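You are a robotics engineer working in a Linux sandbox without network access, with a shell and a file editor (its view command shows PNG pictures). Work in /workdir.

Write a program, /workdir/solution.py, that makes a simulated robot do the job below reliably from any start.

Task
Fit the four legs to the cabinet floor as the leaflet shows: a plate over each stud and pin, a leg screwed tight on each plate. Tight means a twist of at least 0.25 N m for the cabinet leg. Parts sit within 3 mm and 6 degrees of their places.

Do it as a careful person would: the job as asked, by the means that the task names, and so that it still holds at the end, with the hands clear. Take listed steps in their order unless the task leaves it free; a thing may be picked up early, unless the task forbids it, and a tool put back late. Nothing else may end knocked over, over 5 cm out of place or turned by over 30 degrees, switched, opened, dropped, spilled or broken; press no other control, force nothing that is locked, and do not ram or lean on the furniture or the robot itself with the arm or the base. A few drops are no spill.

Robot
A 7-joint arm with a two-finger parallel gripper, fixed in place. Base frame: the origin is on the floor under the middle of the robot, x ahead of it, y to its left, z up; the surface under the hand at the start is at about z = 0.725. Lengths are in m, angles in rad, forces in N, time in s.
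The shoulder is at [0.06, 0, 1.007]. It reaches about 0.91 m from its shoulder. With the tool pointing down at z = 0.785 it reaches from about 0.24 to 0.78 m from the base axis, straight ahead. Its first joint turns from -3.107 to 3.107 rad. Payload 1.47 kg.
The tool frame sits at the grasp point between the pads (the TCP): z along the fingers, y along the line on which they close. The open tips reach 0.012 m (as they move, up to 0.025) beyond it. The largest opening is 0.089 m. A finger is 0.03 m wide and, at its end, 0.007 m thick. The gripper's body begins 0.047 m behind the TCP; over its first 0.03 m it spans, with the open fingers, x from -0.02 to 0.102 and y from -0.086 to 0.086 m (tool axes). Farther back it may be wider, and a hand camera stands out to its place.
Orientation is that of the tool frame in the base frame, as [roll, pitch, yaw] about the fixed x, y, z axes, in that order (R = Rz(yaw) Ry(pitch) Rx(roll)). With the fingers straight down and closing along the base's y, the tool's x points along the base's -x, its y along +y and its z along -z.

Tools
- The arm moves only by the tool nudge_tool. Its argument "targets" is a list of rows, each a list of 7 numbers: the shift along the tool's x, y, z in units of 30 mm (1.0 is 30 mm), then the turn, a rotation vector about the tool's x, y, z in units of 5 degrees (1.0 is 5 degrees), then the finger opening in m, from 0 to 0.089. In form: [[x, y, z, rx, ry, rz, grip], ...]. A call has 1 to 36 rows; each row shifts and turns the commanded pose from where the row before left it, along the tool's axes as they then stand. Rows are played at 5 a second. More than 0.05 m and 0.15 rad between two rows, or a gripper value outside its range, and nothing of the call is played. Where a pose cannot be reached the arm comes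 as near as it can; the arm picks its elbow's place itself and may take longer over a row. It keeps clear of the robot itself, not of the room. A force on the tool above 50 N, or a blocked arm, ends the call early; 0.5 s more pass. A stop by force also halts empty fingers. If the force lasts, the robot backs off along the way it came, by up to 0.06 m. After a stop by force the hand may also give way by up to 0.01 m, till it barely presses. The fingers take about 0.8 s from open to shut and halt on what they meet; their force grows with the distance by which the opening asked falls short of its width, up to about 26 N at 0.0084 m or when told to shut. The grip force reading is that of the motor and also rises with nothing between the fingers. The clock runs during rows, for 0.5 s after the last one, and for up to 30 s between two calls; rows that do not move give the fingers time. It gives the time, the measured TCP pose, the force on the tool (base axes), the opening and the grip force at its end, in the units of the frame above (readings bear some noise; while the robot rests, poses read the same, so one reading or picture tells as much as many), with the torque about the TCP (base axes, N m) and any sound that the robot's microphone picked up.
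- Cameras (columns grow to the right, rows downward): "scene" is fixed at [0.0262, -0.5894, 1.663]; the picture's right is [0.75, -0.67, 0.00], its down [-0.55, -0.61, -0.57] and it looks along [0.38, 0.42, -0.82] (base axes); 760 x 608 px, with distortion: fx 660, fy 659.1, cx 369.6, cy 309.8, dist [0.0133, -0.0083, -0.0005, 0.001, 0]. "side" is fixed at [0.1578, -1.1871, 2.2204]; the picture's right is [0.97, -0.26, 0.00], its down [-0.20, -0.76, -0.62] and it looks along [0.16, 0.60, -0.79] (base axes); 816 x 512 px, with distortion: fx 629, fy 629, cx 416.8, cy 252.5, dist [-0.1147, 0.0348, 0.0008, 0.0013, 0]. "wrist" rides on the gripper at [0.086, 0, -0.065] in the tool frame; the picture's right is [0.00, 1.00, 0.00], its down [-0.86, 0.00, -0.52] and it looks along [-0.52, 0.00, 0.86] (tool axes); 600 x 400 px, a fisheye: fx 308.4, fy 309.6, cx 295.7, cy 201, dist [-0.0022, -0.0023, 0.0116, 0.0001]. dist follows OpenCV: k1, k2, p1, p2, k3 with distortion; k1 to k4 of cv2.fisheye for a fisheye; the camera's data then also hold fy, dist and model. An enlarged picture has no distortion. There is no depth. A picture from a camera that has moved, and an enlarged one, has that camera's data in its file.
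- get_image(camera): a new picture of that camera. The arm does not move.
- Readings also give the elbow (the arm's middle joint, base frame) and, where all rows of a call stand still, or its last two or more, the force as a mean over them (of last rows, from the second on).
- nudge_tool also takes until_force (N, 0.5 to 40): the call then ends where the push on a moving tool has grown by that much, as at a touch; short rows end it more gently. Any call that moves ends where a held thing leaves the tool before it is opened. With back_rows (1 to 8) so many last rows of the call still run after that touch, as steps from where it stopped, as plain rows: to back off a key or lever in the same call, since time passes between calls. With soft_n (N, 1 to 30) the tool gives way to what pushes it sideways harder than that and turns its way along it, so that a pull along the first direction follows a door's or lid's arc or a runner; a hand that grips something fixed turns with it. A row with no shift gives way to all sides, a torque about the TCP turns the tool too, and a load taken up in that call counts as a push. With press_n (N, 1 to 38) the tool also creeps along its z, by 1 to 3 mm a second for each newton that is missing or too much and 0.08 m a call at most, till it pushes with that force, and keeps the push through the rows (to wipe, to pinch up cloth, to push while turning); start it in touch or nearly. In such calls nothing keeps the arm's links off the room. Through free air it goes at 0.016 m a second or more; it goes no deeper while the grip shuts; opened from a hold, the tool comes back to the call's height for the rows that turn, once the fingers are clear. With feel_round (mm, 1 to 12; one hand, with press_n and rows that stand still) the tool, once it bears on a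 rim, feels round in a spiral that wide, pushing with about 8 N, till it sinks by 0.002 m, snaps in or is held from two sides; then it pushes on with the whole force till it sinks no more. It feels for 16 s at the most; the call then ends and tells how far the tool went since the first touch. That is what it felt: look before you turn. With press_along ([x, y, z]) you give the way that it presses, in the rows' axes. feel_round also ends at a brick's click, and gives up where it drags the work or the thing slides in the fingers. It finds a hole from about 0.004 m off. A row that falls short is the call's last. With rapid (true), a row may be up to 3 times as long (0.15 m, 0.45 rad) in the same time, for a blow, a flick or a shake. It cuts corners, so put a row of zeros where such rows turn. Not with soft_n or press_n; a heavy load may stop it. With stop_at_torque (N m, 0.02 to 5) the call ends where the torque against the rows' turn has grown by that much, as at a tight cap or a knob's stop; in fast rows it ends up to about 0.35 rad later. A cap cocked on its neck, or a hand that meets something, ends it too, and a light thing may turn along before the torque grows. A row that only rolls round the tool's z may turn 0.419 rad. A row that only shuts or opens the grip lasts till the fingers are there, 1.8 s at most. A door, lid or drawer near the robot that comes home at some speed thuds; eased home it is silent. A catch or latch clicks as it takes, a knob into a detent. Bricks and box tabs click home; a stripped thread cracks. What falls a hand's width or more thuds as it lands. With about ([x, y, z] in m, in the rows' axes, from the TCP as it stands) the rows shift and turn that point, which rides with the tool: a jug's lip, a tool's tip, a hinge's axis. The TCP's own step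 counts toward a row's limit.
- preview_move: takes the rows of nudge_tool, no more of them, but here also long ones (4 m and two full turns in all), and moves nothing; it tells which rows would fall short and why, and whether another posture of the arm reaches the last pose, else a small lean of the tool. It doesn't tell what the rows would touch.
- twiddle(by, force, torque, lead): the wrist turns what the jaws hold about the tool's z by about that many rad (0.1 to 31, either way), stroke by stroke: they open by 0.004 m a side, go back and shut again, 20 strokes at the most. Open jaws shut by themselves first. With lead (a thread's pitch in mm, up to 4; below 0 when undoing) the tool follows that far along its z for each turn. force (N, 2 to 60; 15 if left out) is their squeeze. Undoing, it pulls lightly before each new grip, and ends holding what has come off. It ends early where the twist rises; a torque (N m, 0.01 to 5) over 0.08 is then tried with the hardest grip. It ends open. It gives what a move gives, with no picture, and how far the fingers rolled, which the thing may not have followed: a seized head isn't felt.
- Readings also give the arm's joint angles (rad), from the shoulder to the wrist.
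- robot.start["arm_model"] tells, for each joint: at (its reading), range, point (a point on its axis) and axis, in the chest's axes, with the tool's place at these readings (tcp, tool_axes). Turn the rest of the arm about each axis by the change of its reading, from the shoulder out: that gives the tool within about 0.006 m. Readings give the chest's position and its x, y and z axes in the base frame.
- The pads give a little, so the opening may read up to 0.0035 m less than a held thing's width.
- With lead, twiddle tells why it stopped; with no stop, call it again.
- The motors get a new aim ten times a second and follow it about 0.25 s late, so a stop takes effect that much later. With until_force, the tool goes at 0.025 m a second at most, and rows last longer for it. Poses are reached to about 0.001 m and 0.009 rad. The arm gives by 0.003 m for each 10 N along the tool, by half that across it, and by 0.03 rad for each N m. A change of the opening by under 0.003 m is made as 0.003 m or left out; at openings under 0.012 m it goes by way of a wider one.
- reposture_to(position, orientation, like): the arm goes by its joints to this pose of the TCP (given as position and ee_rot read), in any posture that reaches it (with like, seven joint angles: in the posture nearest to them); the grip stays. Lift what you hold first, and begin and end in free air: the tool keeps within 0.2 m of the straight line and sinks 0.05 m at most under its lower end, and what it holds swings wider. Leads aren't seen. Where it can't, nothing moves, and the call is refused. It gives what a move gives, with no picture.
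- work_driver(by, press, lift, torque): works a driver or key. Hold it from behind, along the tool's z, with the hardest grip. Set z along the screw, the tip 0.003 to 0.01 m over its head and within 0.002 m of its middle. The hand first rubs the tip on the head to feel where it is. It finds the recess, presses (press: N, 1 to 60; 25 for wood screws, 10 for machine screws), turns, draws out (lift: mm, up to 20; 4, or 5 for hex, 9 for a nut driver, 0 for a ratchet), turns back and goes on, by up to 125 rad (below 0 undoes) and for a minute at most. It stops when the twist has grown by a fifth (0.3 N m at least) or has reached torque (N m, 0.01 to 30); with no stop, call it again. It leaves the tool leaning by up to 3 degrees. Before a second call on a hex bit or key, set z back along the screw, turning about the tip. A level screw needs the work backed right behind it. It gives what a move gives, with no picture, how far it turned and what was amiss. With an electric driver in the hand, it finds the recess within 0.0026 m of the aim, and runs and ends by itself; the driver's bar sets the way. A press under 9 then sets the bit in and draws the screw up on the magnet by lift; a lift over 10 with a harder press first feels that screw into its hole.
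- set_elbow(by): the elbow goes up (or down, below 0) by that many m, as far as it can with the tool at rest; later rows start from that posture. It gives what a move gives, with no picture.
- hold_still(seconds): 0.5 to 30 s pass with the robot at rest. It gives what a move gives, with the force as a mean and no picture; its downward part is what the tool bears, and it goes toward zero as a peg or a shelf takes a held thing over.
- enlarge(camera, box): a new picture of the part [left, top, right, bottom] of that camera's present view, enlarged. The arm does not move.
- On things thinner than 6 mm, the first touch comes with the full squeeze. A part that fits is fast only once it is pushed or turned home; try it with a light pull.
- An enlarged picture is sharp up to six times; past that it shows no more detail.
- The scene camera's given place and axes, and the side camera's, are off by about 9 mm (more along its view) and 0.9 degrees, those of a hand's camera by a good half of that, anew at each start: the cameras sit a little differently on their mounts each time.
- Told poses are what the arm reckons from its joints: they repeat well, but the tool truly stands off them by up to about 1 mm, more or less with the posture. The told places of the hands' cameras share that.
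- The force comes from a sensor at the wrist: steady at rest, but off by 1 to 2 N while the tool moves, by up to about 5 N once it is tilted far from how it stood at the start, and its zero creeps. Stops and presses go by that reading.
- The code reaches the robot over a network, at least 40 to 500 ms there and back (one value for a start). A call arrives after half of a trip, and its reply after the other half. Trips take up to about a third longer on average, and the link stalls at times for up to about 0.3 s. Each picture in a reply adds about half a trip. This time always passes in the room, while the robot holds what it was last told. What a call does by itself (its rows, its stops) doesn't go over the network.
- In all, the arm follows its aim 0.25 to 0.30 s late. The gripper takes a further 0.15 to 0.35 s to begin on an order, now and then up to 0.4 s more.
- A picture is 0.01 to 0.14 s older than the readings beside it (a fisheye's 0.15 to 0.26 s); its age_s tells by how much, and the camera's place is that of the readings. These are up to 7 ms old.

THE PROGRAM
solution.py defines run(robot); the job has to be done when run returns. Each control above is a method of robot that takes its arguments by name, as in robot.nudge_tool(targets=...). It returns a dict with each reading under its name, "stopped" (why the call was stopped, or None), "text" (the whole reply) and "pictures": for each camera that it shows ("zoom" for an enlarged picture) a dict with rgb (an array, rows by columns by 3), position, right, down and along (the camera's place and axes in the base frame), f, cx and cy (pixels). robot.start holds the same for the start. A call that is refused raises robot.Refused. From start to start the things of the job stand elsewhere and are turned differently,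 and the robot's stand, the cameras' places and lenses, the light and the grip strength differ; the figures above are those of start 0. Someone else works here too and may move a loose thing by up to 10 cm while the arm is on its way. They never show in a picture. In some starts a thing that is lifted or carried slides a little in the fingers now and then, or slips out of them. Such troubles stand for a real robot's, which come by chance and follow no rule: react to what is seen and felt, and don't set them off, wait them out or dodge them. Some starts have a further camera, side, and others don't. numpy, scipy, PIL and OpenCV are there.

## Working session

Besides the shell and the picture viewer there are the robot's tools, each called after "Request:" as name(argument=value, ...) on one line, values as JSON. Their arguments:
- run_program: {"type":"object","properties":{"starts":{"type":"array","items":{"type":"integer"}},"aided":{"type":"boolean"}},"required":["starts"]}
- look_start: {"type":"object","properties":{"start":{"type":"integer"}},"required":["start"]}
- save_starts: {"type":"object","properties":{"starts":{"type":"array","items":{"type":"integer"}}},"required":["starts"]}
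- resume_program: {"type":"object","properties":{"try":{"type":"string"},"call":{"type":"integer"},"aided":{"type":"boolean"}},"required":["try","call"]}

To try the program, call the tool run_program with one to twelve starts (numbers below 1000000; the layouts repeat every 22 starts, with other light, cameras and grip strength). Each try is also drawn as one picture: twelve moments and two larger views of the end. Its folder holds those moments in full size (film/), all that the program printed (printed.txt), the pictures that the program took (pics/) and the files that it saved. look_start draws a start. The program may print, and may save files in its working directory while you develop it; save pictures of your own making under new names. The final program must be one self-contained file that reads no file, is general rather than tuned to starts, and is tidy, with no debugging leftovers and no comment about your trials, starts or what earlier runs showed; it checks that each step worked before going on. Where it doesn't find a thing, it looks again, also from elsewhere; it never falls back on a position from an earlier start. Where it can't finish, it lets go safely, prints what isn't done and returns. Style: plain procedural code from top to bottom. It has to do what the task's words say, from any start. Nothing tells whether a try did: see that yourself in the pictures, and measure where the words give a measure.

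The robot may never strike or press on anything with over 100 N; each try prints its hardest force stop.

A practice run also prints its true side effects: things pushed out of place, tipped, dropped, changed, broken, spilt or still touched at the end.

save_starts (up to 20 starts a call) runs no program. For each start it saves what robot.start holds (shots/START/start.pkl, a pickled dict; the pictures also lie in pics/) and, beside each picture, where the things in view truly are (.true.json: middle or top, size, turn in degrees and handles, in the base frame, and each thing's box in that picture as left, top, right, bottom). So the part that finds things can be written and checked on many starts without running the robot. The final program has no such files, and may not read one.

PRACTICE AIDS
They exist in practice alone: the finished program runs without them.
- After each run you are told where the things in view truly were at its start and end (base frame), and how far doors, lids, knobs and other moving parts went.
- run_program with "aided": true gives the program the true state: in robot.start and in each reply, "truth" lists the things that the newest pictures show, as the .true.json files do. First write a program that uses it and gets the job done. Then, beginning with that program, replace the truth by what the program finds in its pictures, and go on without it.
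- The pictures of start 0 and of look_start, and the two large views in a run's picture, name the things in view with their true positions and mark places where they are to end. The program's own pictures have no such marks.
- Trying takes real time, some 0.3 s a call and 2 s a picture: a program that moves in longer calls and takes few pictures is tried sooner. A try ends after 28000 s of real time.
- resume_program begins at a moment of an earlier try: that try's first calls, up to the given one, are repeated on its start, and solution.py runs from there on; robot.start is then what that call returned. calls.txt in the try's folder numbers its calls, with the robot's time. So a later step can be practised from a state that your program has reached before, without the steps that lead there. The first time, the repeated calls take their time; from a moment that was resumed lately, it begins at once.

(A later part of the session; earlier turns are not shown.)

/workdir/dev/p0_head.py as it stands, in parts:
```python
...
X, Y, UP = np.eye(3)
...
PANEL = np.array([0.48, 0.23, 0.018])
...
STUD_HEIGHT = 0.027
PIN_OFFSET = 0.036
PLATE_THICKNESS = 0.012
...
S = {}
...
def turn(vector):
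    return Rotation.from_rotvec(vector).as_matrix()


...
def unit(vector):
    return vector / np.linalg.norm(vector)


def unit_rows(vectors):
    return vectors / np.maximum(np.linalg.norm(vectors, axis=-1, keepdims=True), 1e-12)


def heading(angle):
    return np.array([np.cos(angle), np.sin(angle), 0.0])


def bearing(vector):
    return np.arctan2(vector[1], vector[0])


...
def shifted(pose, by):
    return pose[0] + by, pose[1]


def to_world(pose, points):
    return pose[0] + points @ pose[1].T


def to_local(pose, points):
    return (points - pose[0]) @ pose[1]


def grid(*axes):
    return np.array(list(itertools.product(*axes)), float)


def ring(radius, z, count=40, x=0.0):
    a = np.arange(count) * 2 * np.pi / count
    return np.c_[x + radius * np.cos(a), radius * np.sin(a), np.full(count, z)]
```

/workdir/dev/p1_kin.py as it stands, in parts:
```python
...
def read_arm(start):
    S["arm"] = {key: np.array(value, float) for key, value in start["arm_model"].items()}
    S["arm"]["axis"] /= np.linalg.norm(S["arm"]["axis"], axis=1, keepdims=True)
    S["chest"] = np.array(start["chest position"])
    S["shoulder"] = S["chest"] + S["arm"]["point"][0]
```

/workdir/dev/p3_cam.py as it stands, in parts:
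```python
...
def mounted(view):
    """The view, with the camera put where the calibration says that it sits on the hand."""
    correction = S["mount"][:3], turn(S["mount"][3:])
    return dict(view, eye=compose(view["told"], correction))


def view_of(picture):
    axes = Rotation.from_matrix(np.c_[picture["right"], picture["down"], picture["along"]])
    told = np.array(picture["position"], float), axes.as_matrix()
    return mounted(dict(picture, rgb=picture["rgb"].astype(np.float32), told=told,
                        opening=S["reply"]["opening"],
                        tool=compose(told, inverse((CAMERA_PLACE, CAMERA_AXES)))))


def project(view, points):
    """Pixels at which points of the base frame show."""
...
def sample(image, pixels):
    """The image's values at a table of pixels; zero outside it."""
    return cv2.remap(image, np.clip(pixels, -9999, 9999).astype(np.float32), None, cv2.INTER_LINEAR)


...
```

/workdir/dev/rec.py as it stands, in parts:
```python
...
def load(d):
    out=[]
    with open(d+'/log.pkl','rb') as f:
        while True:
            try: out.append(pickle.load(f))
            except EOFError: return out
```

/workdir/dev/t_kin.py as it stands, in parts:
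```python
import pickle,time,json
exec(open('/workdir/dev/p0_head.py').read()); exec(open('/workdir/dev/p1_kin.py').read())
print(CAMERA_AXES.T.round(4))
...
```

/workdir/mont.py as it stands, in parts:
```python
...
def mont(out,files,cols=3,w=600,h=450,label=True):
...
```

View /workdir/view/a.png

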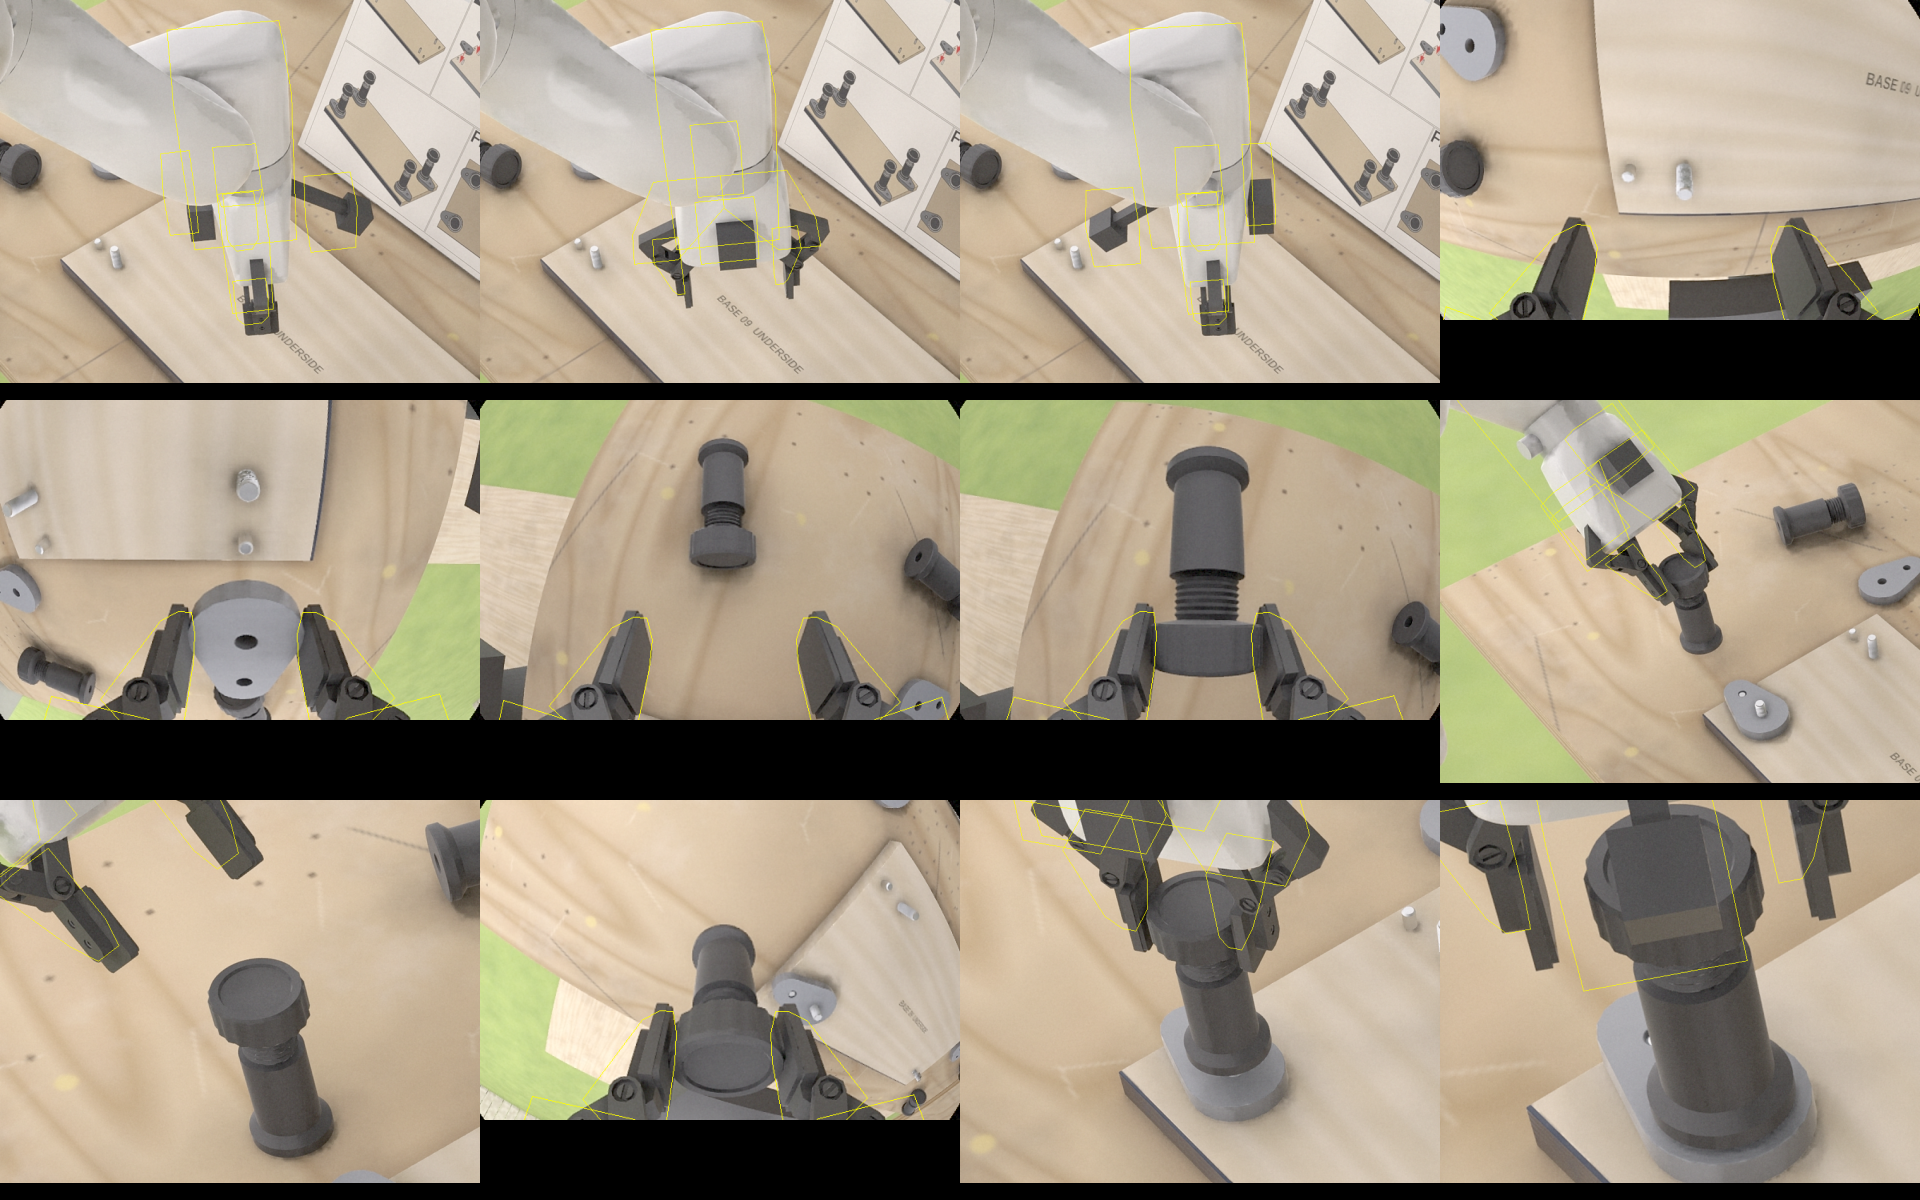

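```bash
cd /workdir; cat > dev/p4_see.py <<'E'

# ---------------------------------------------------------------- shapes

def plate_outline(z):
    points = np.vstack([ring(0.027, z, 24), ring(0.016, z, 16, 0.042)])
    return points[cv2.convexHull(points[:, :2].astype(np.float32), returnPoints=False)[:, 0]]


def lathe(*profile, x=0.0):
    return np.vstack([ring(radius, z, x=x) for z, radius in profile])


def station_solids(floor):
    return [lathe((floor, 0.0049), (0.026, 0.0049), (STUD_HEIGHT, 0.004)),
            lathe((0, 0.004), (0.010, 0.004), (0.011, 0.003), x=PIN_OFFSET)]


# A shape is a list of convex solids and a list of rims, which show when seen from above.
PLATE_SOLID = np.vstack([plate_outline(0), plate_outline(PLATE_THICKNESS)])
PLATE_RIMS = [plate_outline(PLATE_THICKNESS), ring(0.0047, PLATE_THICKNESS, x=PIN_OFFSET)]
SHAPES = {
    "plate": ([PLATE_SOLID], PLATE_RIMS + [ring(0.0054, PLATE_THICKNESS)]),
    "leg": ([lathe((0, 0.0225), (0.0064, 0.0225), (0.0115, 0.0175)),
             lathe((0.0115, 0.0175), (0.059, 0.0175)), lathe((0.059, 0.014), (0.08, 0.014)),
             lathe((0.08, 0.023), (0.082, 0.025), (0.098, 0.025), (0.1, 0.023))], []),
    "station": (station_solids(0), [ring(0.004, STUD_HEIGHT), ring(0.003, 0.011, x=PIN_OFFSET)]),
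    "stud": (station_solids(PLATE_THICKNESS)[:1], [ring(0.004, STUD_HEIGHT)]),
    "panel": ([], [grid([-0.5, 0.5], [-0.5, 0.5], [0])[[0, 1, 3, 2]] * PANEL]),
}
MIDDLE = {"plate": np.array([0.0155, 0, 0.006]), "leg": np.array([0, 0, 0.05]),
          "station": np.array([0.01, 0, 0.012]), "stud": np.array([0, 0, 0.02]), "panel": np.zeros(3)}


def middle(kind, pose):
    return to_world(pose, MIDDLE[kind])


def fingertip(opening):
    """How far the fingers reach beyond the TCP."""
    return np.interp(opening, [0.036, 0.054, 0.064, 0.075, 0.089], [0.0247, 0.0223, 0.0204, 0.0175, 0.0122])


def finger_solids(opening):
    """The fingers and their knuckles in the tool frame."""
    tip, pad = fingertip(opening), opening / 2
    sections = [grid([-0.015, 0.015], [pad, pad + thick], [tip - back])
                for back, thick in ((0, 0.007), (0.03, 0.014), (0.055, 0.03), (0.08, 0.042))]
    return [np.vstack(pair) * (1, side, 1) for side in (-1, 1) for pair in zip(sections, sections[1:])]


# ---------------------------------------------------------------- fitting outlines to pictures

def hull_of(view, points):
    """The corners of a convex solid that make its outline in the view, in order."""
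    rays = points - view["eye"][0]
    ahead = unit(rays.mean(0))
    across = np.linalg.svd(ahead[None])[2][1:]
    flat = rays @ across.T / np.maximum(rays @ ahead, 1e-3)[:, None]
    return points[cv2.convexHull(flat.astype(np.float32), returnPoints=False)[:, 0]]


def along_loop(corners, spacing):
    """Evenly spaced points on a closed line, and its direction at each."""
    loop = np.vstack([corners, corners[:1]])
    run = np.r_[0, np.cumsum(np.linalg.norm(np.diff(loop, axis=0), axis=1))]
    marks = np.arange(spacing / 2, run[-1], spacing)
    side = np.searchsorted(run, marks) - 1
    way = np.diff(loop, axis=0)[side] / np.diff(run)[side, None]
    return loop[side] + way * (marks - run[side])[:, None], way


def cover(view, solids, grow):
    """Which pixels the solids cover, widened by grow pixels."""
    mask = np.zeros(view["rgb"].shape[:2], np.uint8)
    for solid in solids:
        pixels = project(view, along_loop(hull_of(view, solid), 0.002)[0])
        cv2.fillPoly(mask, [np.clip(pixels, -9999, 9999).round().astype(np.int32)], 1)
    if grow:
        change = cv2.dilate if grow > 0 else cv2.erode
        mask = change(mask, np.ones((2 * abs(grow) + 1,) * 2, np.uint8))
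    return mask


def solids_of(kind, pose):
    return [to_world(pose, solid) for solid in SHAPES[kind][0]]


def prepared(view):
    """The view with its colours in logarithms and a mask of what the fingers leave free."""
    light = np.log(cv2.GaussianBlur(view["rgb"], (0, 0), 1.0 if view.get("model") else 1.6) + 4)
    view["colour"] = np.dstack([light.mean(2), light[..., 0] - light[..., 2]])
    fingers = [to_world(view["tool"], solid) for solid in finger_solids(view["opening"])]
    margin = view["f"] * (0.04 if S["mount_error"] > 0.002 else 0.012)
    view["free"] = 1 - cover(view, fingers, int(margin) + 1)
    view["free"][view["rgb"].max(2) < 1] = 0
    return view


def behind(view, kind, pose):
    """The view with what this thing hides masked out."""
    return dict(view, free=view["free"] & (1 - cover(view, solids_of(kind, pose), int(view["f"] * 0.012) + 1)))


def outline(view, kind, pose):
    """Points of the thing's edges that show in the view, and the edges' normals in the picture."""
    solids, rims = solids_of(kind, pose), SHAPES[kind][1]
    spacing = {"panel": 0.008, "plate": 0.0015, "leg": 0.002}.get(kind, 0.0007)
    pieces = []
    for i, solid in enumerate(solids):
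        points, way = along_loop(hull_of(view, solid), spacing)
        rays = unit_rows(points - view["eye"][0])
        shown = np.abs(np.sum(rays * way, 1)) < 0.95
        if len(solids) > 1:
            others = cover(view, solids[:i] + solids[i + 1:], 1)
            shown &= sample(others, project(view, points)[None])[0] == 0
        if kind == "plate":
            shown &= to_local(pose, points)[:, 2] < PLATE_THICKNESS - 1e-4
        pieces.append((points[shown], way[shown]))
    pieces += [along_loop(to_world(pose, rim), spacing) for rim in rims]
    points, way = (np.vstack(column) for column in zip(*pieces))
    pixels = project(view, points)
    normals = unit_rows(project(view, points + 1e-4 * way) - pixels)[:, ::-1] * (1, -1)
    shown = sample(view["free"], pixels[None])[0] > 0 if len(points) else np.zeros(0, bool)
    return points[shown], normals[shown], shown.mean() if len(points) else 0.0


def edge_profiles(view, pixels, normals, reach):
    """How sharply the colour changes at each step along the normals, from 0 to 1."""
    steps = np.arange(-reach - 1, reach + 2)
    lines = pixels[:, None] + steps[:, None] * normals[:, None]
    along = normals[:, None, ::-1] * (1, -1)
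    colour = sum(sample(view["colour"], lines + side * along) for side in (-1.5, 0, 1.5)) / 3
    slope = np.linalg.norm((colour[:, 2:] - colour[:, :-2]) * (1, 2.0), axis=2)
    free = sample(view["free"], lines)
    slope *= free[:, 2:] & free[:, :-2]
    return steps[1:-1], slope ** 2 / (slope ** 2 + 0.05 ** 2), slope


def edge_offsets(view, points, normals, spread):
    """For each outline point the way to the nearest edges in the picture, and their weight."""
    steps, strength, slope = edge_profiles(view, project(view, points), normals, int(2.5 * spread) + 2)
    before, here, after = slope[:, :-2], slope[:, 1:-1], slope[:, 2:]
    peak = (here > before) & (here >= after)
    place = steps[1:-1] + np.where(peak, (after - before) / (4 * here - 2 * before - 2 * after + 1e-9), 0)
    weight = peak * strength[:, 1:-1] * np.exp(-0.5 * (place / spread) ** 2)
    sharp = weight * np.sqrt(here)
    return (sharp * place).sum(1) / (sharp.sum(1) + 1e-9), weight.max(1)


def nudged(pose, pivot, change):
    """The pose shifted by the first three numbers and turned about the pivot by the others."""
    rotation = turn(change[3:])
    return pivot + rotation @ (pose[0] - pivot) + change[:3], rotation @ pose[1]


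def fit(views, kind, pose, leeway, doubt=0.003):
    """Move the pose till its outline lies on the pictures' edges.

    leeway tells how far it may be off along and about the base's axes, doubt how far from the
    edges its outline may start.  Gives the pose and the share of the outline that was found.
    """
    pivot, change, start = middle(kind, pose), np.zeros(6), pose
    leeway = np.maximum(leeway, 1e-6)
    for rough in np.r_[np.geomspace(1, 0.1, 8), 0, 0, 0]:
        normal, right, found, seen = np.diag(leeway ** -2.0), -change / leeway ** 2, [], 0
        for view in views:
            points, normals, share = outline(view, kind, pose)
            if len(points) < 8:
                continue
            scale = view["f"] / np.linalg.norm(pivot - view["eye"][0])
            finest = max(1.0, 0.0003 * scale)
            spread = max(finest, rough * doubt * scale)
            offsets, weights = edge_offsets(view, points, normals, spread)
            pixels = project(view, points)
            motions = [np.broadcast_to(axis, points.shape) for axis in np.eye(3)]
            motions += [np.cross(axis, points - pivot - change[:3]) for axis in np.eye(3)]
            slopes = np.stack([np.sum((project(view, points + 1e-5 * m) - pixels) * normals, 1) / 1e-5
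                               for m in motions], 1)
            weighted = slopes.T * weights / (2 * finest) ** 2
            normal, right = normal + weighted @ slopes, right + weighted @ offsets
            found.append(weights)
            seen += share
        if not found:
            return start, 0.0
        change += np.linalg.solve(normal, right) * (1.5 if rough else 1)
        pose = nudged(start, pivot, change)
    return pose, np.concatenate(found).mean() * min(1, seen / 0.4)


def slide_to_edges(view, kind, pose, reach):
    """The pose shifted level, by up to reach, to where its outline meets most edges."""
    points, normals, _ = outline(view, kind, pose)
    if len(points) < 8:
        return pose
    slopes = [cv2.Sobel(view["colour"], -1, *order, scale=0.25) * np.float32((1, 2)) for order in ((1, 0), (0, 1))]
    slopes = np.dstack(slopes) * view["free"][..., None]
    span = np.arange(-reach, reach, 0.0004)
    shifts, scores = grid(span, span, [0]), []
    for part in np.array_split(shifts, len(shifts) // 2000 + 1):
        slope = sample(slopes, project(view, points[::2] + part[:, None]))
        across = np.sum((slope[..., :2] * normals[::2, :1] + slope[..., 2:] * normals[::2, 1:]) ** 2, 2)
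        scores.append(np.mean(across / (np.sum(slope ** 2, 2) + 0.04 ** 2), 1))
    return shifted(pose, shifts[np.concatenate(scores).argmax()])
E
python3 - <<'E'
import re
p='/workdir/dev/p0_head.py'; s=open(p).read()
s=s.replace('''def heading(angle):''','''def unit_rows(vectors):
    return vectors / np.maximum(np.linalg.norm(vectors, axis=-1, keepdims=True), 1e-12)


def heading(angle):''')
open(p,'w').write(s)
E
cat > dev/ds.py <<'E'
import sys,os; sys.path.insert(0,'/workdir/dev'); sys.path.insert(0,'/workdir')
from rec import load; from mont import mont
import glob, numpy as np, cv2, time
np.set_printoptions(precision=4,suppress=True,linewidth=200)
for _f in sorted(glob.glob('/workdir/dev/p[0-9]_*.py')): exec(compile(open(_f).read(),_f,'exec'),globals())
STARTS=[0,1,2,3,5,8,11,12,13,15,16,17]
def views(d):
    L=load(d); S.update(reply=L[0][2],mount=np.zeros(6),mount_error=0.005,table=0.725); read_arm(L[0][2]); out=[]
    for i,(n,kw,r,t) in enumerate(L):
        if 'position' in r: S['reply']=r
        if i and r['pictures'] and kw.get('camera')=='wrist':
            v=prepared(view_of(list(r['pictures'].values())[0])); v['tag']=t; v['truth']=r.get('truth'); v['n']=i; out.append(v)
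    return L,out
def true_pose(t):
    c=np.array(t['centre']); a=np.radians(t['yaw']); R=turn(UP*a)
    if 'plate' in t['name']: return 'plate',(c-R@MIDDLE['plate'],R)
    if 'panel' in t['name']: return 'panel',(np.r_[c[:2],0.743],R)
    if t['name']=='cabinet leg':
        R=R@turn(-Y*np.radians(t['tilt'])); return 'leg',(c-R@MIDDLE['leg'],R)
    return None,None
def draw(v,items,crop=None,gamma=0.7):
    im=(255*(v['rgb']/255)**gamma).astype(np.uint8)[...,::-1].copy(); k=2 if im.shape[0]<=600 else 1
    im=cv2.resize(im,None,fx=k,fy=k,interpolation=cv2.INTER_CUBIC); allp=[]
    for kind,pose in items:
        P,N,_=outline(v,kind,pose)
        if not len(P): continue
        px=(project(v,P)+0.5)*k-0.5; allp.append(px)
        for p in px: cv2.circle(im,(int(p[0]*16),int(p[1]*16)),20,(0,0,255),-1,cv2.LINE_AA,4)
    if crop and allp:
        px=np.vstack(allp); a=np.maximum(px.min(0)-crop,0).astype(int); b=(px.max(0)+crop).astype(int); im=im[a[1]:b[1],a[0]:b[0]]
    return im
E
cat > dev/t_st.py <<'E'
from ds import *
ims=[]
for s in STARTS:
    L,V=views(f'/workdir/runs/006_start{s}'); out=[]
    for v in [v for v in V if v['tag']=='stud']:
        k,P=true_pose([t for t in v['truth'] if 'panel' in t['name']][0])
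        u=P[1][:,0]*np.sign(P[1][1,0]); w=np.cross(UP,u); w*=np.sign(w[0])
        st=(P[0]-0.19*u-0.072*w,turn(UP*bearing(-u))); t0=time.time()
        p=slide_to_edges(v,'station',st,0.02)
        p,q=fit([v],'station',p,np.array([.005,.005,.005,0,0,0.05]),0.001)
        out.append(f"{(p[0]-st[0])*1000} {np.degrees(bearing(p[1][:,0])-bearing(st[1][:,0])):.1f} q={q:.2f}"); ims.append(draw(v,[('station',p)],30))
    np.set_printoptions(precision=1); print(s,' | '.join(out),f'{time.time()-t0:.1f}s')
mont('/workdir/view/a.png',ims,8,240,200)
E
cd dev; python3 t_st.py
```

```text
0 [-4.3733 -3.3343  2.4221] -0.4 q=0.69 | [-2.9113 -3.6014  3.4807] -0.5 q=0.72 | [ 4.8607 -2.0935  3.3364] -0.1 q=0.78 | [-0.3665  4.5068  3.8146] -0.3 q=0.72 0.2s
1 [4.  4.1 4.5] 0.3 q=0.69 | [5.3 3.4 4.7] 0.2 q=0.73 | [-4.4  2.4  4.7] 0.1 q=0.77 | [-0.3 -5.6  5. ] 0.5 q=0.74 0.1s
2 [ 8.3  1.7 -1.9] 0.5 q=0.66 | [ 8.6  1.8 -3.2] 0.3 q=0.69 | [-3.3  5.9 -3.4] 0.5 q=0.76 | [-2.1 -6.1 -3.2] 0.9 q=0.74 0.1s
3 [-3.9 -1.3 -2.9] -0.2 q=0.69 | [-6.  -0.2 -2.1] -0.3 q=0.72 | [ 2.5 -5.5 -2.7] 0.1 q=0.79 | [ 3.3  4.4 -2. ] -0.0 q=0.75 0.1s
5 [ 0.9 -2.5 -3.6] 0.4 q=0.67 | [-0.3 -1.5 -3.5] 0.3 q=0.76 | [ 3.1 -1.5 -3.8] 0.4 q=0.80 | [ 1.7  2.  -4. ] 0.5 q=0.78 0.1s
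8 [ 5.1 -3.1 -4.4] 0.4 q=0.68 | [ 3.9 -1.3 -6.2] 0.2 q=0.74 | [-0.2  3.3 -6.9] 0.5 q=0.77 | [-2.1 -2.8 -6.4] 0.5 q=0.79 0.1s
11 [-3.5  6.6  9.1] -0.5 q=0.73 | [-0.9  4.8 10. ] -0.5 q=0.72 | [-2.5 -1.8 10.7] -0.3 q=0.74 | [ 3.9  0.1 10.7] -0.4 q=0.72 0.1s
12 [ 4.9 -1.7  4.7] 0.3 q=0.72 | [ 6.9 -1.9  3.6] 0.3 q=0.73 | [1.3 4.3 3.2] 0.3 q=0.76 | [-2.8 -1.6  3.2] 0.3 q=0.74 0.1s
13 [ 0.1  0.7 -2.2] 0.4 q=0.74 | [-1.5  2.5 -1.4] 0.4 q=0.77 | [-1.2 -3.8 -2.2] 0.7 q=0.78 | [ 4.4  0.5 -1.2] 0.4 q=0.79 0.1s
15 [0.8 5.1 8.3] -0.4 q=0.71 | [2.7 4.1 9.1] -0.6 q=0.74 | [-4.6  2.   8.4] -0.4 q=0.77 | [ 0.9 -2.9  8.6] -0.4 q=0.77 0.2s
16 [-5.8 -3.9 -0.6] 0.0 q=0.66 | [-7.  -3.8  1.4] 0.2 q=0.73 | [ 5.6 -6.7  0.8] -0.1 q=0.75 | [3.2 6.7 1.1] 0.3 q=0.72 0.1s
17 [-1.2  1.3  5.4] 0.1 q=0.74 | [0.2 0.4 5.8] 0.1 q=0.76 | [-1.8  1.2  5.1] 0.1 q=0.80 | [-2.3 -0.8  6. ] 0.3 q=0.75 0.1s
```

View /workdir/view/a.png

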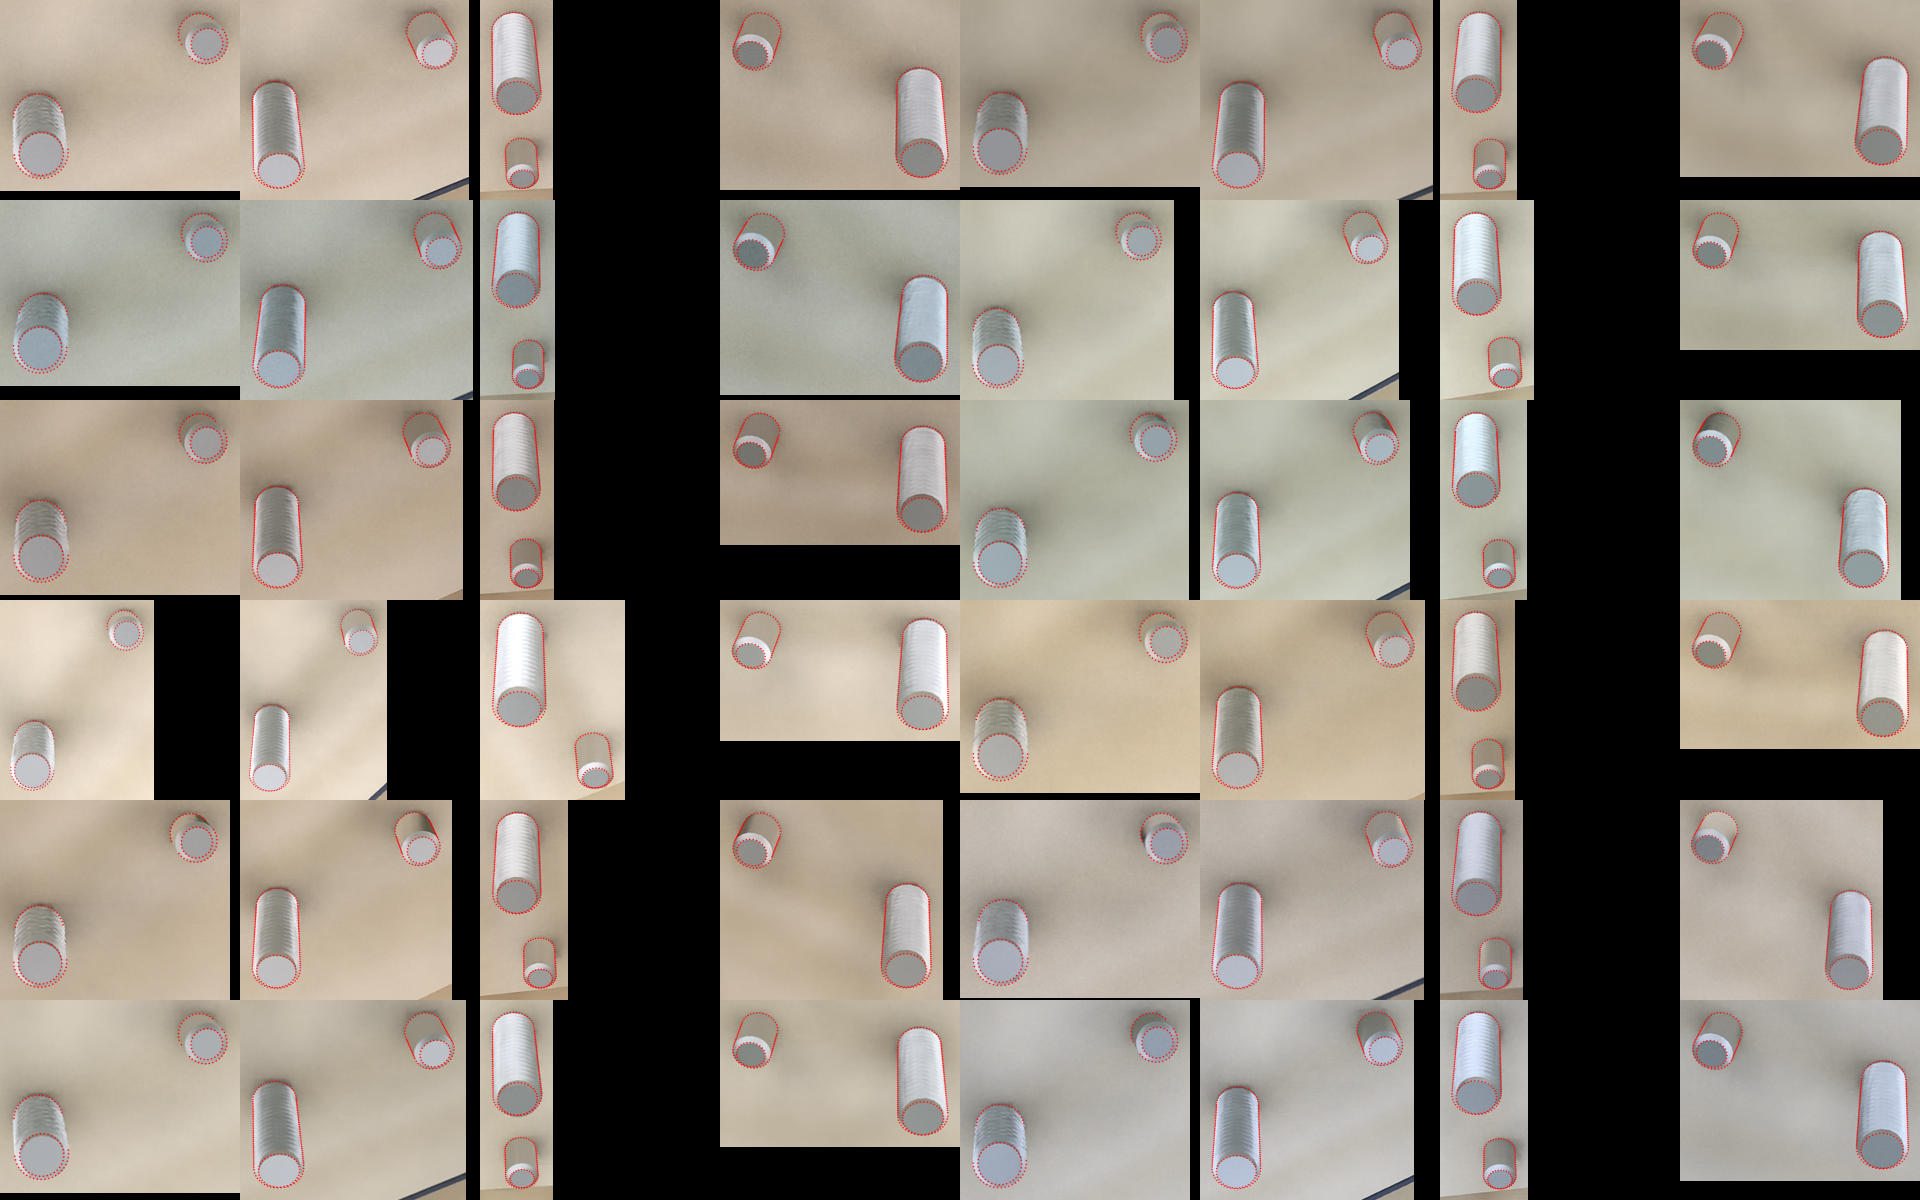

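```bash
cd /workdir; cat >> dev/p4_see.py <<'E'


def solve_mount(views, poses):
    """Find how the camera sits on the hand from several views of one stud and pin.

    Gives the station's pose and the worst misfit left, in metres.
    """
    marks = np.array([[0, 0, 0.005], [0, 0, STUD_HEIGHT], [PIN_OFFSET, 0, 0.008]])
    seen = [project(view, to_world(pose, marks)) for view, pose in zip(views, poses)]

    def misfit(values):
        S["mount"] = values[:6]
        points = to_world((values[6:9], turn(UP * values[9])), marks)
        errors = [(project(mounted(view), points) - pixels) * np.linalg.norm(points[0] - view["eye"][0]) / view["f"]
                  for view, pixels in zip(views, seen)]
        priors = np.r_[values[:3] / 0.006, values[3:6] / 0.012, (values[8] - PANEL[2] - TABLE_HEIGHT) / 0.0008]
        return np.r_[np.ravel(errors) / 0.0002, priors]

    best = least_squares(misfit, np.r_[S["mount"], poses[0][0], bearing(poses[0][1][:, 0])], x_scale=0.001).x
    return (best[6:9], turn(UP * best[9])), 0.0002 * np.abs(misfit(best)[:-7]).max()
E
sed -i 's/^PANEL = /TABLE_HEIGHT = 0.725\nPANEL = /' dev/p0_head.py
cat >> dev/ds.py <<'E'
def calib(V):
    W=[v for v in V if v['tag']=='stud']; poses=[]
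    for v in W:
        k,P=true_pose([t for t in v['truth'] if 'panel' in t['name']][0])
        u=P[1][:,0]*np.sign(P[1][1,0]); w=np.cross(UP,u); w*=np.sign(w[0])
        st=(P[0]-0.19*u-0.072*w,turn(UP*bearing(-u)))
        poses.append(fit([v],'station',slide_to_edges(v,'station',st,0.02),np.array([.005,.005,.01,0,0,0.05]),0.001)[0])
    p,e=solve_mount(W,poses); W=[mounted(v) for v in W]
    F=[fit([v],'station',p,np.array([.005,.005,.005,0,0,0.05]),0.001) for v in W]
    p,e=solve_mount(W,[f[0] for f in F]); S['mount_error']=0
    V[:]=[prepared(mounted(v)) for v in V]
    return p,e,st,F
E
cat > dev/t_cal.py <<'E'
from ds import *
import pickle
M={}; rows=[]
for s in STARTS:
    L,V=views(f'/workdir/runs/006_start{s}'); p,e,st,F=calib(V); M[s]=S['mount']
    W=[v for v in V if v['tag']=='stud']
    G=[fit([v],'station',p,np.array([.005,.005,.005,0,0,0.05]),0.001) for v in W]
    np.set_printoptions(precision=1); print(s,S['mount']*1000,f'e={e*1000:.2f}',(p[0]-st[0])*1000,[f"{(g[0][0]-p[0])*1000} {g[1]:.2f}" for g in G])
    for v in W[1:]:
        g=fit([v],'station',p,np.array([.005,.005,0,0,0,0.05]),0.001)[0]
        P,N,_=outline(v,'station',g); o,w=edge_offsets(v,P,N,2.5); l=to_local(g,P); px=project(v,P)
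        ispin=l[:,0]>0.02; ax=to_world(g,np.c_[ispin*0.036,0*ispin,np.where(ispin,0.0055,0.0135)]); r=np.hypot(l[:,0]-ispin*0.036,l[:,1])
        rim=r<np.where(ispin,0.0031,0.0041); ax[rim]=to_world(g,np.c_[ispin*0.036,0*ispin,l[:,2]])[rim]
        sg=np.sign(((px-project(v,ax))*N).sum(1)); near=((P-ax)[:,:2]@unit((v['eye'][0]-g[0])[:2]))/r
        rows.append(np.c_[ispin,l[:,2],r,near,sg*o*np.linalg.norm(g[0]-v['eye'][0])/v['f']*1000,w])
R=np.vstack(rows)
for pin in (0,1):
    A=R[R[:,0]==pin]; top=A[:,1].max()
    for name,m in [('base',A[:,1]<1e-4),('side',(A[:,1]>1e-3)&(A[:,1]<top-0.0015)),('far',(abs(A[:,1]-top+0.001)<1e-4)),('rim near',(A[:,1]>top-1e-5)&(A[:,3]>0.7)),('rim side',(A[:,1]>top-1e-5)&(abs(A[:,3])<0.5)),('rim far',(A[:,1]>top-1e-5)&(A[:,3]<-0.7))]:
        print(pin,name,m.sum(),f'{np.median(A[m,4]):.2f} sd {A[m,4].std():.2f} w {A[m,5].mean():.2f}')
E
cd dev; python3 t_cal.py
```

```text
0 [-4.  -2.5  2.3  2.6 -3.8  1.4] e=0.08 [ 0.4 -0.2  0. ] ['[-0.1  0.  -0.6] 0.70', '[ 0.1  0.  -0. ] 0.73', '[-0.  -0.3 -0.3] 0.79', '[-0.3 -0.1  0.4] 0.73']
1 [ 5.1 -0.5  5.  -1.3  0.7  4.3] e=0.18 [ 0.6 -0.1  0.3] ['[-0.   0.  -0.2] 0.70', '[ 0.2 -0.   0.1] 0.74', '[-0.1 -0.1  0.2] 0.78', '[-0.2  0.1  0.2] 0.75']
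2 [ 4.9  7.1  0.1  5.  -0.9  1.9] e=0.20 [ 1.1  0.4 -0.1] ['[-0.1  0.  -0.3] 0.66', '[ 0.4 -0.1  0.3] 0.68', '[-0.1 -0.5 -0.5] 0.76', '[-0.2  0.1  0.2] 0.73']
3 [ -3.3  -4.7  -4.8 -11.7   1.1  -3.5] e=0.16 [-0.3  0.   0.4] ['[ 0.1 -0.   0.1] 0.69', '[ 0.   0.1 -0.1] 0.71', '[ 0.  -0.1  0.2] 0.77', '[-0.3 -0.   0.1] 0.74']
5 [-1.8  0.7 -4.2 -3.9 -1.5 -2. ] e=0.29 [ 1.2 -0.2  0.2] ['[ 0.  -0.   0.1] 0.67', '[0.3 0.  0.3] 0.75', '[ 0.  -0.1  0.3] 0.79', '[-0.3  0.1  0. ] 0.77']
8 [  2.2   5.8  -3.5  -2.9 -10.1   5.8] e=0.10 [ 0.3 -0.1 -0.2] ['[-0.1 -0.  -0.1] 0.68', '[ 0.1 -0.   0.1] 0.72', '[-0.  -0.3 -0.6] 0.76', '[-0.  -0.   0.1] 0.78']
11 [ 2.  -7.1  7.1  3.9  3.5 -7.1] e=0.29 [0.4 1.  0.4] ['[ 0.1 -0.   0.5] 0.74', '[-0.   0.1 -0.4] 0.74', '[-0.1 -0.2  0.2] 0.77', '[-0.4  0.   0.3] 0.74']
12 [ 1.7  3.   5.3  3.3 -6.3  4.6] e=0.25 [ 1.9 -0.2  0.1] ['[ 0.  -0.   0.1] 0.71', '[ 0.3 -0.1  0.3] 0.73', '[-0.1 -0.4 -0.2] 0.77', '[-0.1  0.1  0. ] 0.75']
13 [  2.9  -4.5  -3.4 -16.2  -9.4   8.6] e=0.22 [ 0.7 -0.3  0.2] ['[-0.1  0.  -0.5] 0.74', '[-0.1 -0.1 -0.2] 0.77', '[-0.2  0.2  0.1] 0.73', '[0.1 0.1 0.1] 0.78']
15 [ 3.8 -4.1  7.6 -5.8  1.8 -3.5] e=0.21 [-0.5  1.   0.6] ['[ 0.  -0.   0.1] 0.73', '[0.3 0.  0.3] 0.75', '[ 0.  -0.1  0.2] 0.78', '[-0.1  0.1 -0.2] 0.78']
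16 [ -7.6  -5.8  -3.1 -11.5   7.9   1.8] e=0.77 [-0.3 -0.6  1.4] ['[ 0.2 -0.   0.3] 0.66', '[ 0.8 -0.   0.6] 0.74', '[-0.2 -0.3  0.7] 0.80', '[-0.4  0.4  0.1] 0.73']
17 [ 0.6 -2.   5.4 -1.5  0.8 -0.3] e=0.10 [-1.2  0.4  0.1] ['[-0.   0.  -0.1] 0.76', '[0.1 0.  0.1] 0.77', '[ 0.  -0.3 -0.3] 0.81', '[-0.3 -0.1  0.3] 0.76']
0 base 763 -0.11 sd 0.12 w 0.89
0 side 2520 0.10 sd 0.06 w 0.91
0 far 830 -0.26 sd 0.18 w 0.77
0 rim near 329 0.07 sd 0.05 w 0.85
0 rim side 433 0.11 sd 0.21 w 0.79
0 rim far 332 0.04 sd 0.10 w 0.93
1 base 627 0.06 sd 0.18 w 0.58
1 side 876 -0.06 sd 0.33 w 0.60
1 far 669 -0.15 sd 0.20 w 0.83
1 rim near 244 -0.11 sd 0.08 w 0.85
1 rim side 323 0.19 sd 0.35 w 0.69
1 rim far 249 0.14 sd 0.19 w 0.85
```

```bash
cd /workdir; python3 - <<'E'
p='/workdir/dev/p4_see.py'; s=open(p).read()
s=s.replace('''lathe((floor, 0.0049), (0.026, 0.0049), (STUD_HEIGHT, 0.004))''','''lathe((floor, 0.005), (0.0255, 0.005), (STUD_HEIGHT, 0.0041))''')
s=s.replace('''(0.010, 0.004), (0.011, 0.003)''','''(0.0097, 0.004), (0.011, 0.0031)''').replace('ring(0.004, STUD_HEIGHT)','ring(0.0041, STUD_HEIGHT)').replace('ring(0.003, 0.011','ring(0.0031, 0.011')
s=s.replace('''    margin = view["f"] * (0.04 if S["mount_error"] > 0.002 else 0.012)
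''','''    margin = view["f"] * (0.015 if S["mount"].any() else 0.08)
''')
open(p,'w').write(s)
E
cat > dev/p5_find.py <<'E'

# ---------------------------------------------------------------- finding things

CELL = 0.0025
MAP = np.stack(np.meshgrid(np.arange(0.1, 1.2, CELL), np.arange(-0.8, 0.8, CELL), indexing="ij"), -1)
LEVEL = np.array([0.01, 0.01, 0.002, 0, 0, 0.2])
ANY_WAY = np.array([0.01, 0.01, 0.01, 0.2, 0.2, 0.2])


def ramp(values, start, end):
    return np.clip((values - start) / (end - start), 0, 1)


def likeness(view, kind):
    """How much each pixel looks like this kind of thing, judged against the table's wood."""
    if "likeness" not in view:
        grey = S["wood"] - view["colour"][..., 1]
        wood = (view["free"] > 0) & (np.abs(grey - 0.04) < 0.16)
        light = view["colour"][..., 0] - (np.median(view["colour"][wood, 0]) if wood.any() else 5.0)
        view["likeness"] = {
            "plate": ramp(grey, 0.28, 0.38) * ramp(light, -0.85, -0.6) * ramp(light, 0.55, 0.35),
            "leg": ramp(grey, 0.17, 0.27) * ramp(light, -0.4, -0.65),
            "panel": ramp(grey, 0.03, 0.1) * ramp(grey, 0.28, 0.21) * ramp(light, -0.3, -0.1),
            "leaflet": ramp(grey, 0.21, 0.28) * ramp(light, 0.0, 0.2)}
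    return view["likeness"][kind].astype(np.float32)


def top_view(views, images, height):
    """The images thrown onto a level map and blended, steep views counting most; and its coverage."""
    points = np.dstack([MAP, np.full(MAP.shape[:2], height)])
    total, weight = 0, 1e-9
    for view, image in zip(views, images):
        pixels = project(view, points)
        steep = np.maximum(unit_rows(view["eye"][0] - points)[..., 2], 0)
        share = sample(view["free"], pixels) * steep ** 6 * (steep > 0.35)
        total, weight = total + share * sample(image, pixels), weight + share
    return total / weight, weight > 1e-6


def stencil(shapes, yaw):
    """Map cells covered by the flat convex shapes when they are turned by yaw."""
    half = int(max(np.linalg.norm(shape[:, :2], axis=1).max() for shape in shapes) / CELL) + 8
    mask = np.zeros((2 * half + 1,) * 2, np.uint8)
    for shape in shapes:
        cells = (shape @ turn(UP * yaw).T)[:, 1::-1] / CELL + half
        cv2.fillConvexPoly(mask, cv2.convexHull((cells * 16).astype(np.int32)), 1, shift=4)
    return mask


def matches(views, kind, height, shapes, yaws, count, open_behind=False):
    """The best places for a flat shape in the top view, as (score, pose); a perfect score is 1."""
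    image, known = top_view(views, [likeness(view, kind) for view in views], height)
    image = ((image - 0.5) * known).astype(np.float32)
    scores = []
    for yaw in yaws:
        inside = stencil(shapes, yaw)
        around = cv2.dilate(inside, np.ones((11, 11), np.uint8)) - cv2.dilate(inside, np.ones((3, 3), np.uint8))
        if open_behind:
            around *= stencil([shape - 0.015 * X for shape in shapes] + [shape * (1, 1.1, 1) for shape in shapes],
                              yaw)[tuple(slice((a - b) // 2, (a + b) // 2) for a, b in [(0, 0)] * 0)] if False else 1
        kernel = (inside / inside.sum() - around / around.sum()).astype(np.float32)
        scores.append(cv2.filter2D(image, -1, kernel, borderType=cv2.BORDER_CONSTANT))
    best, which, found = np.max(scores, 0), np.argmax(scores, 0), []
    for _ in range(count):
        cell = np.unravel_index(best.argmax(), best.shape)
        found.append((best[cell], (np.r_[MAP[cell], height], turn(UP * yaws[which[cell]]))))
        best[np.linalg.norm(MAP - MAP[cell], axis=2) < 0.035] = -1
    return found
E
python3 - <<'E'
import json,glob
for s in [0,2,17]:
    for f in glob.glob(f'/workdir/shots/{s}/**/*scene*.true.json',recursive=True):
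        T=json.load(open(f)); T=T if isinstance(T,list) else T.get('things',T)
        print(s,[t for t in T if t['name'] not in('leg plate','cabinet leg')])
E
cat > dev/t_top.py <<'E'
from ds import *
ims=[]
for s in [0,2,17,15]:
    L,V=views(f'/workdir/runs/006_start{s}'); calib(V); W=V[:4]
    im,k=top_view(W,[v['colour'][...,1] for v in W],0.725); z=k&(np.abs(MAP[...,0]-0.55)<0.25)&(np.abs(MAP[...,1])<0.5)
    S['wood']=np.percentile(im[z],70); print(S['wood'])
    a=np.dstack([top_view(W,[likeness(v,kind) for v in W],h)[0] for kind,h in [('plate',0.737),('panel',0.743),('leg',0.749)]])
    a=np.maximum(a,top_view(W,[likeness(v,'leaflet') for v in W],0.725)[0][...,None]*0.8)
    ims.append((a[::-1,::-1]*255).astype(np.uint8))
mont('/workdir/view/a.png',ims,2,800,550)
E
cd dev; python3 t_top.py
```

```text
0 [{'name': 'cabinet floor panel', 'centre': [0.48, 0.01, 0.747], 'size': [0.48, 0.23, 0.045], 'yaw': -90.0, 'tilt': 0, 'foot_top_z': [0.725, 0.77], 'box': [211, 161, 485, 396]}, {'name': 'leaflet', 'centre': [0.793, 0.023, 0.858], 'size': [0.42, 0.193, 0.265], 'yaw': -88.0, 'tilt': 0, 'foot_top_z': [0.725, 0.99], 'box': [351, 0, 604, 269]}]
2 [{'name': 'cabinet floor panel', 'centre': [0.52, 0.021, 0.747], 'size': [0.48, 0.23, 0.045], 'yaw': -91.0, 'tilt': 0, 'foot_top_z': [0.725, 0.77], 'box': [232, 220, 484, 428]}]
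17 [{'name': 'cabinet floor panel', 'centre': [0.548, 0.025, 0.747], 'size': [0.48, 0.23, 0.045], 'yaw': -86.0, 'tilt': 0, 'foot_top_z': [0.725, 0.77], 'box': [224, 225, 500, 442]}]
0.4297395938154951
0.25018883660846714
0.2248422382920845
0.32966977685808857
```

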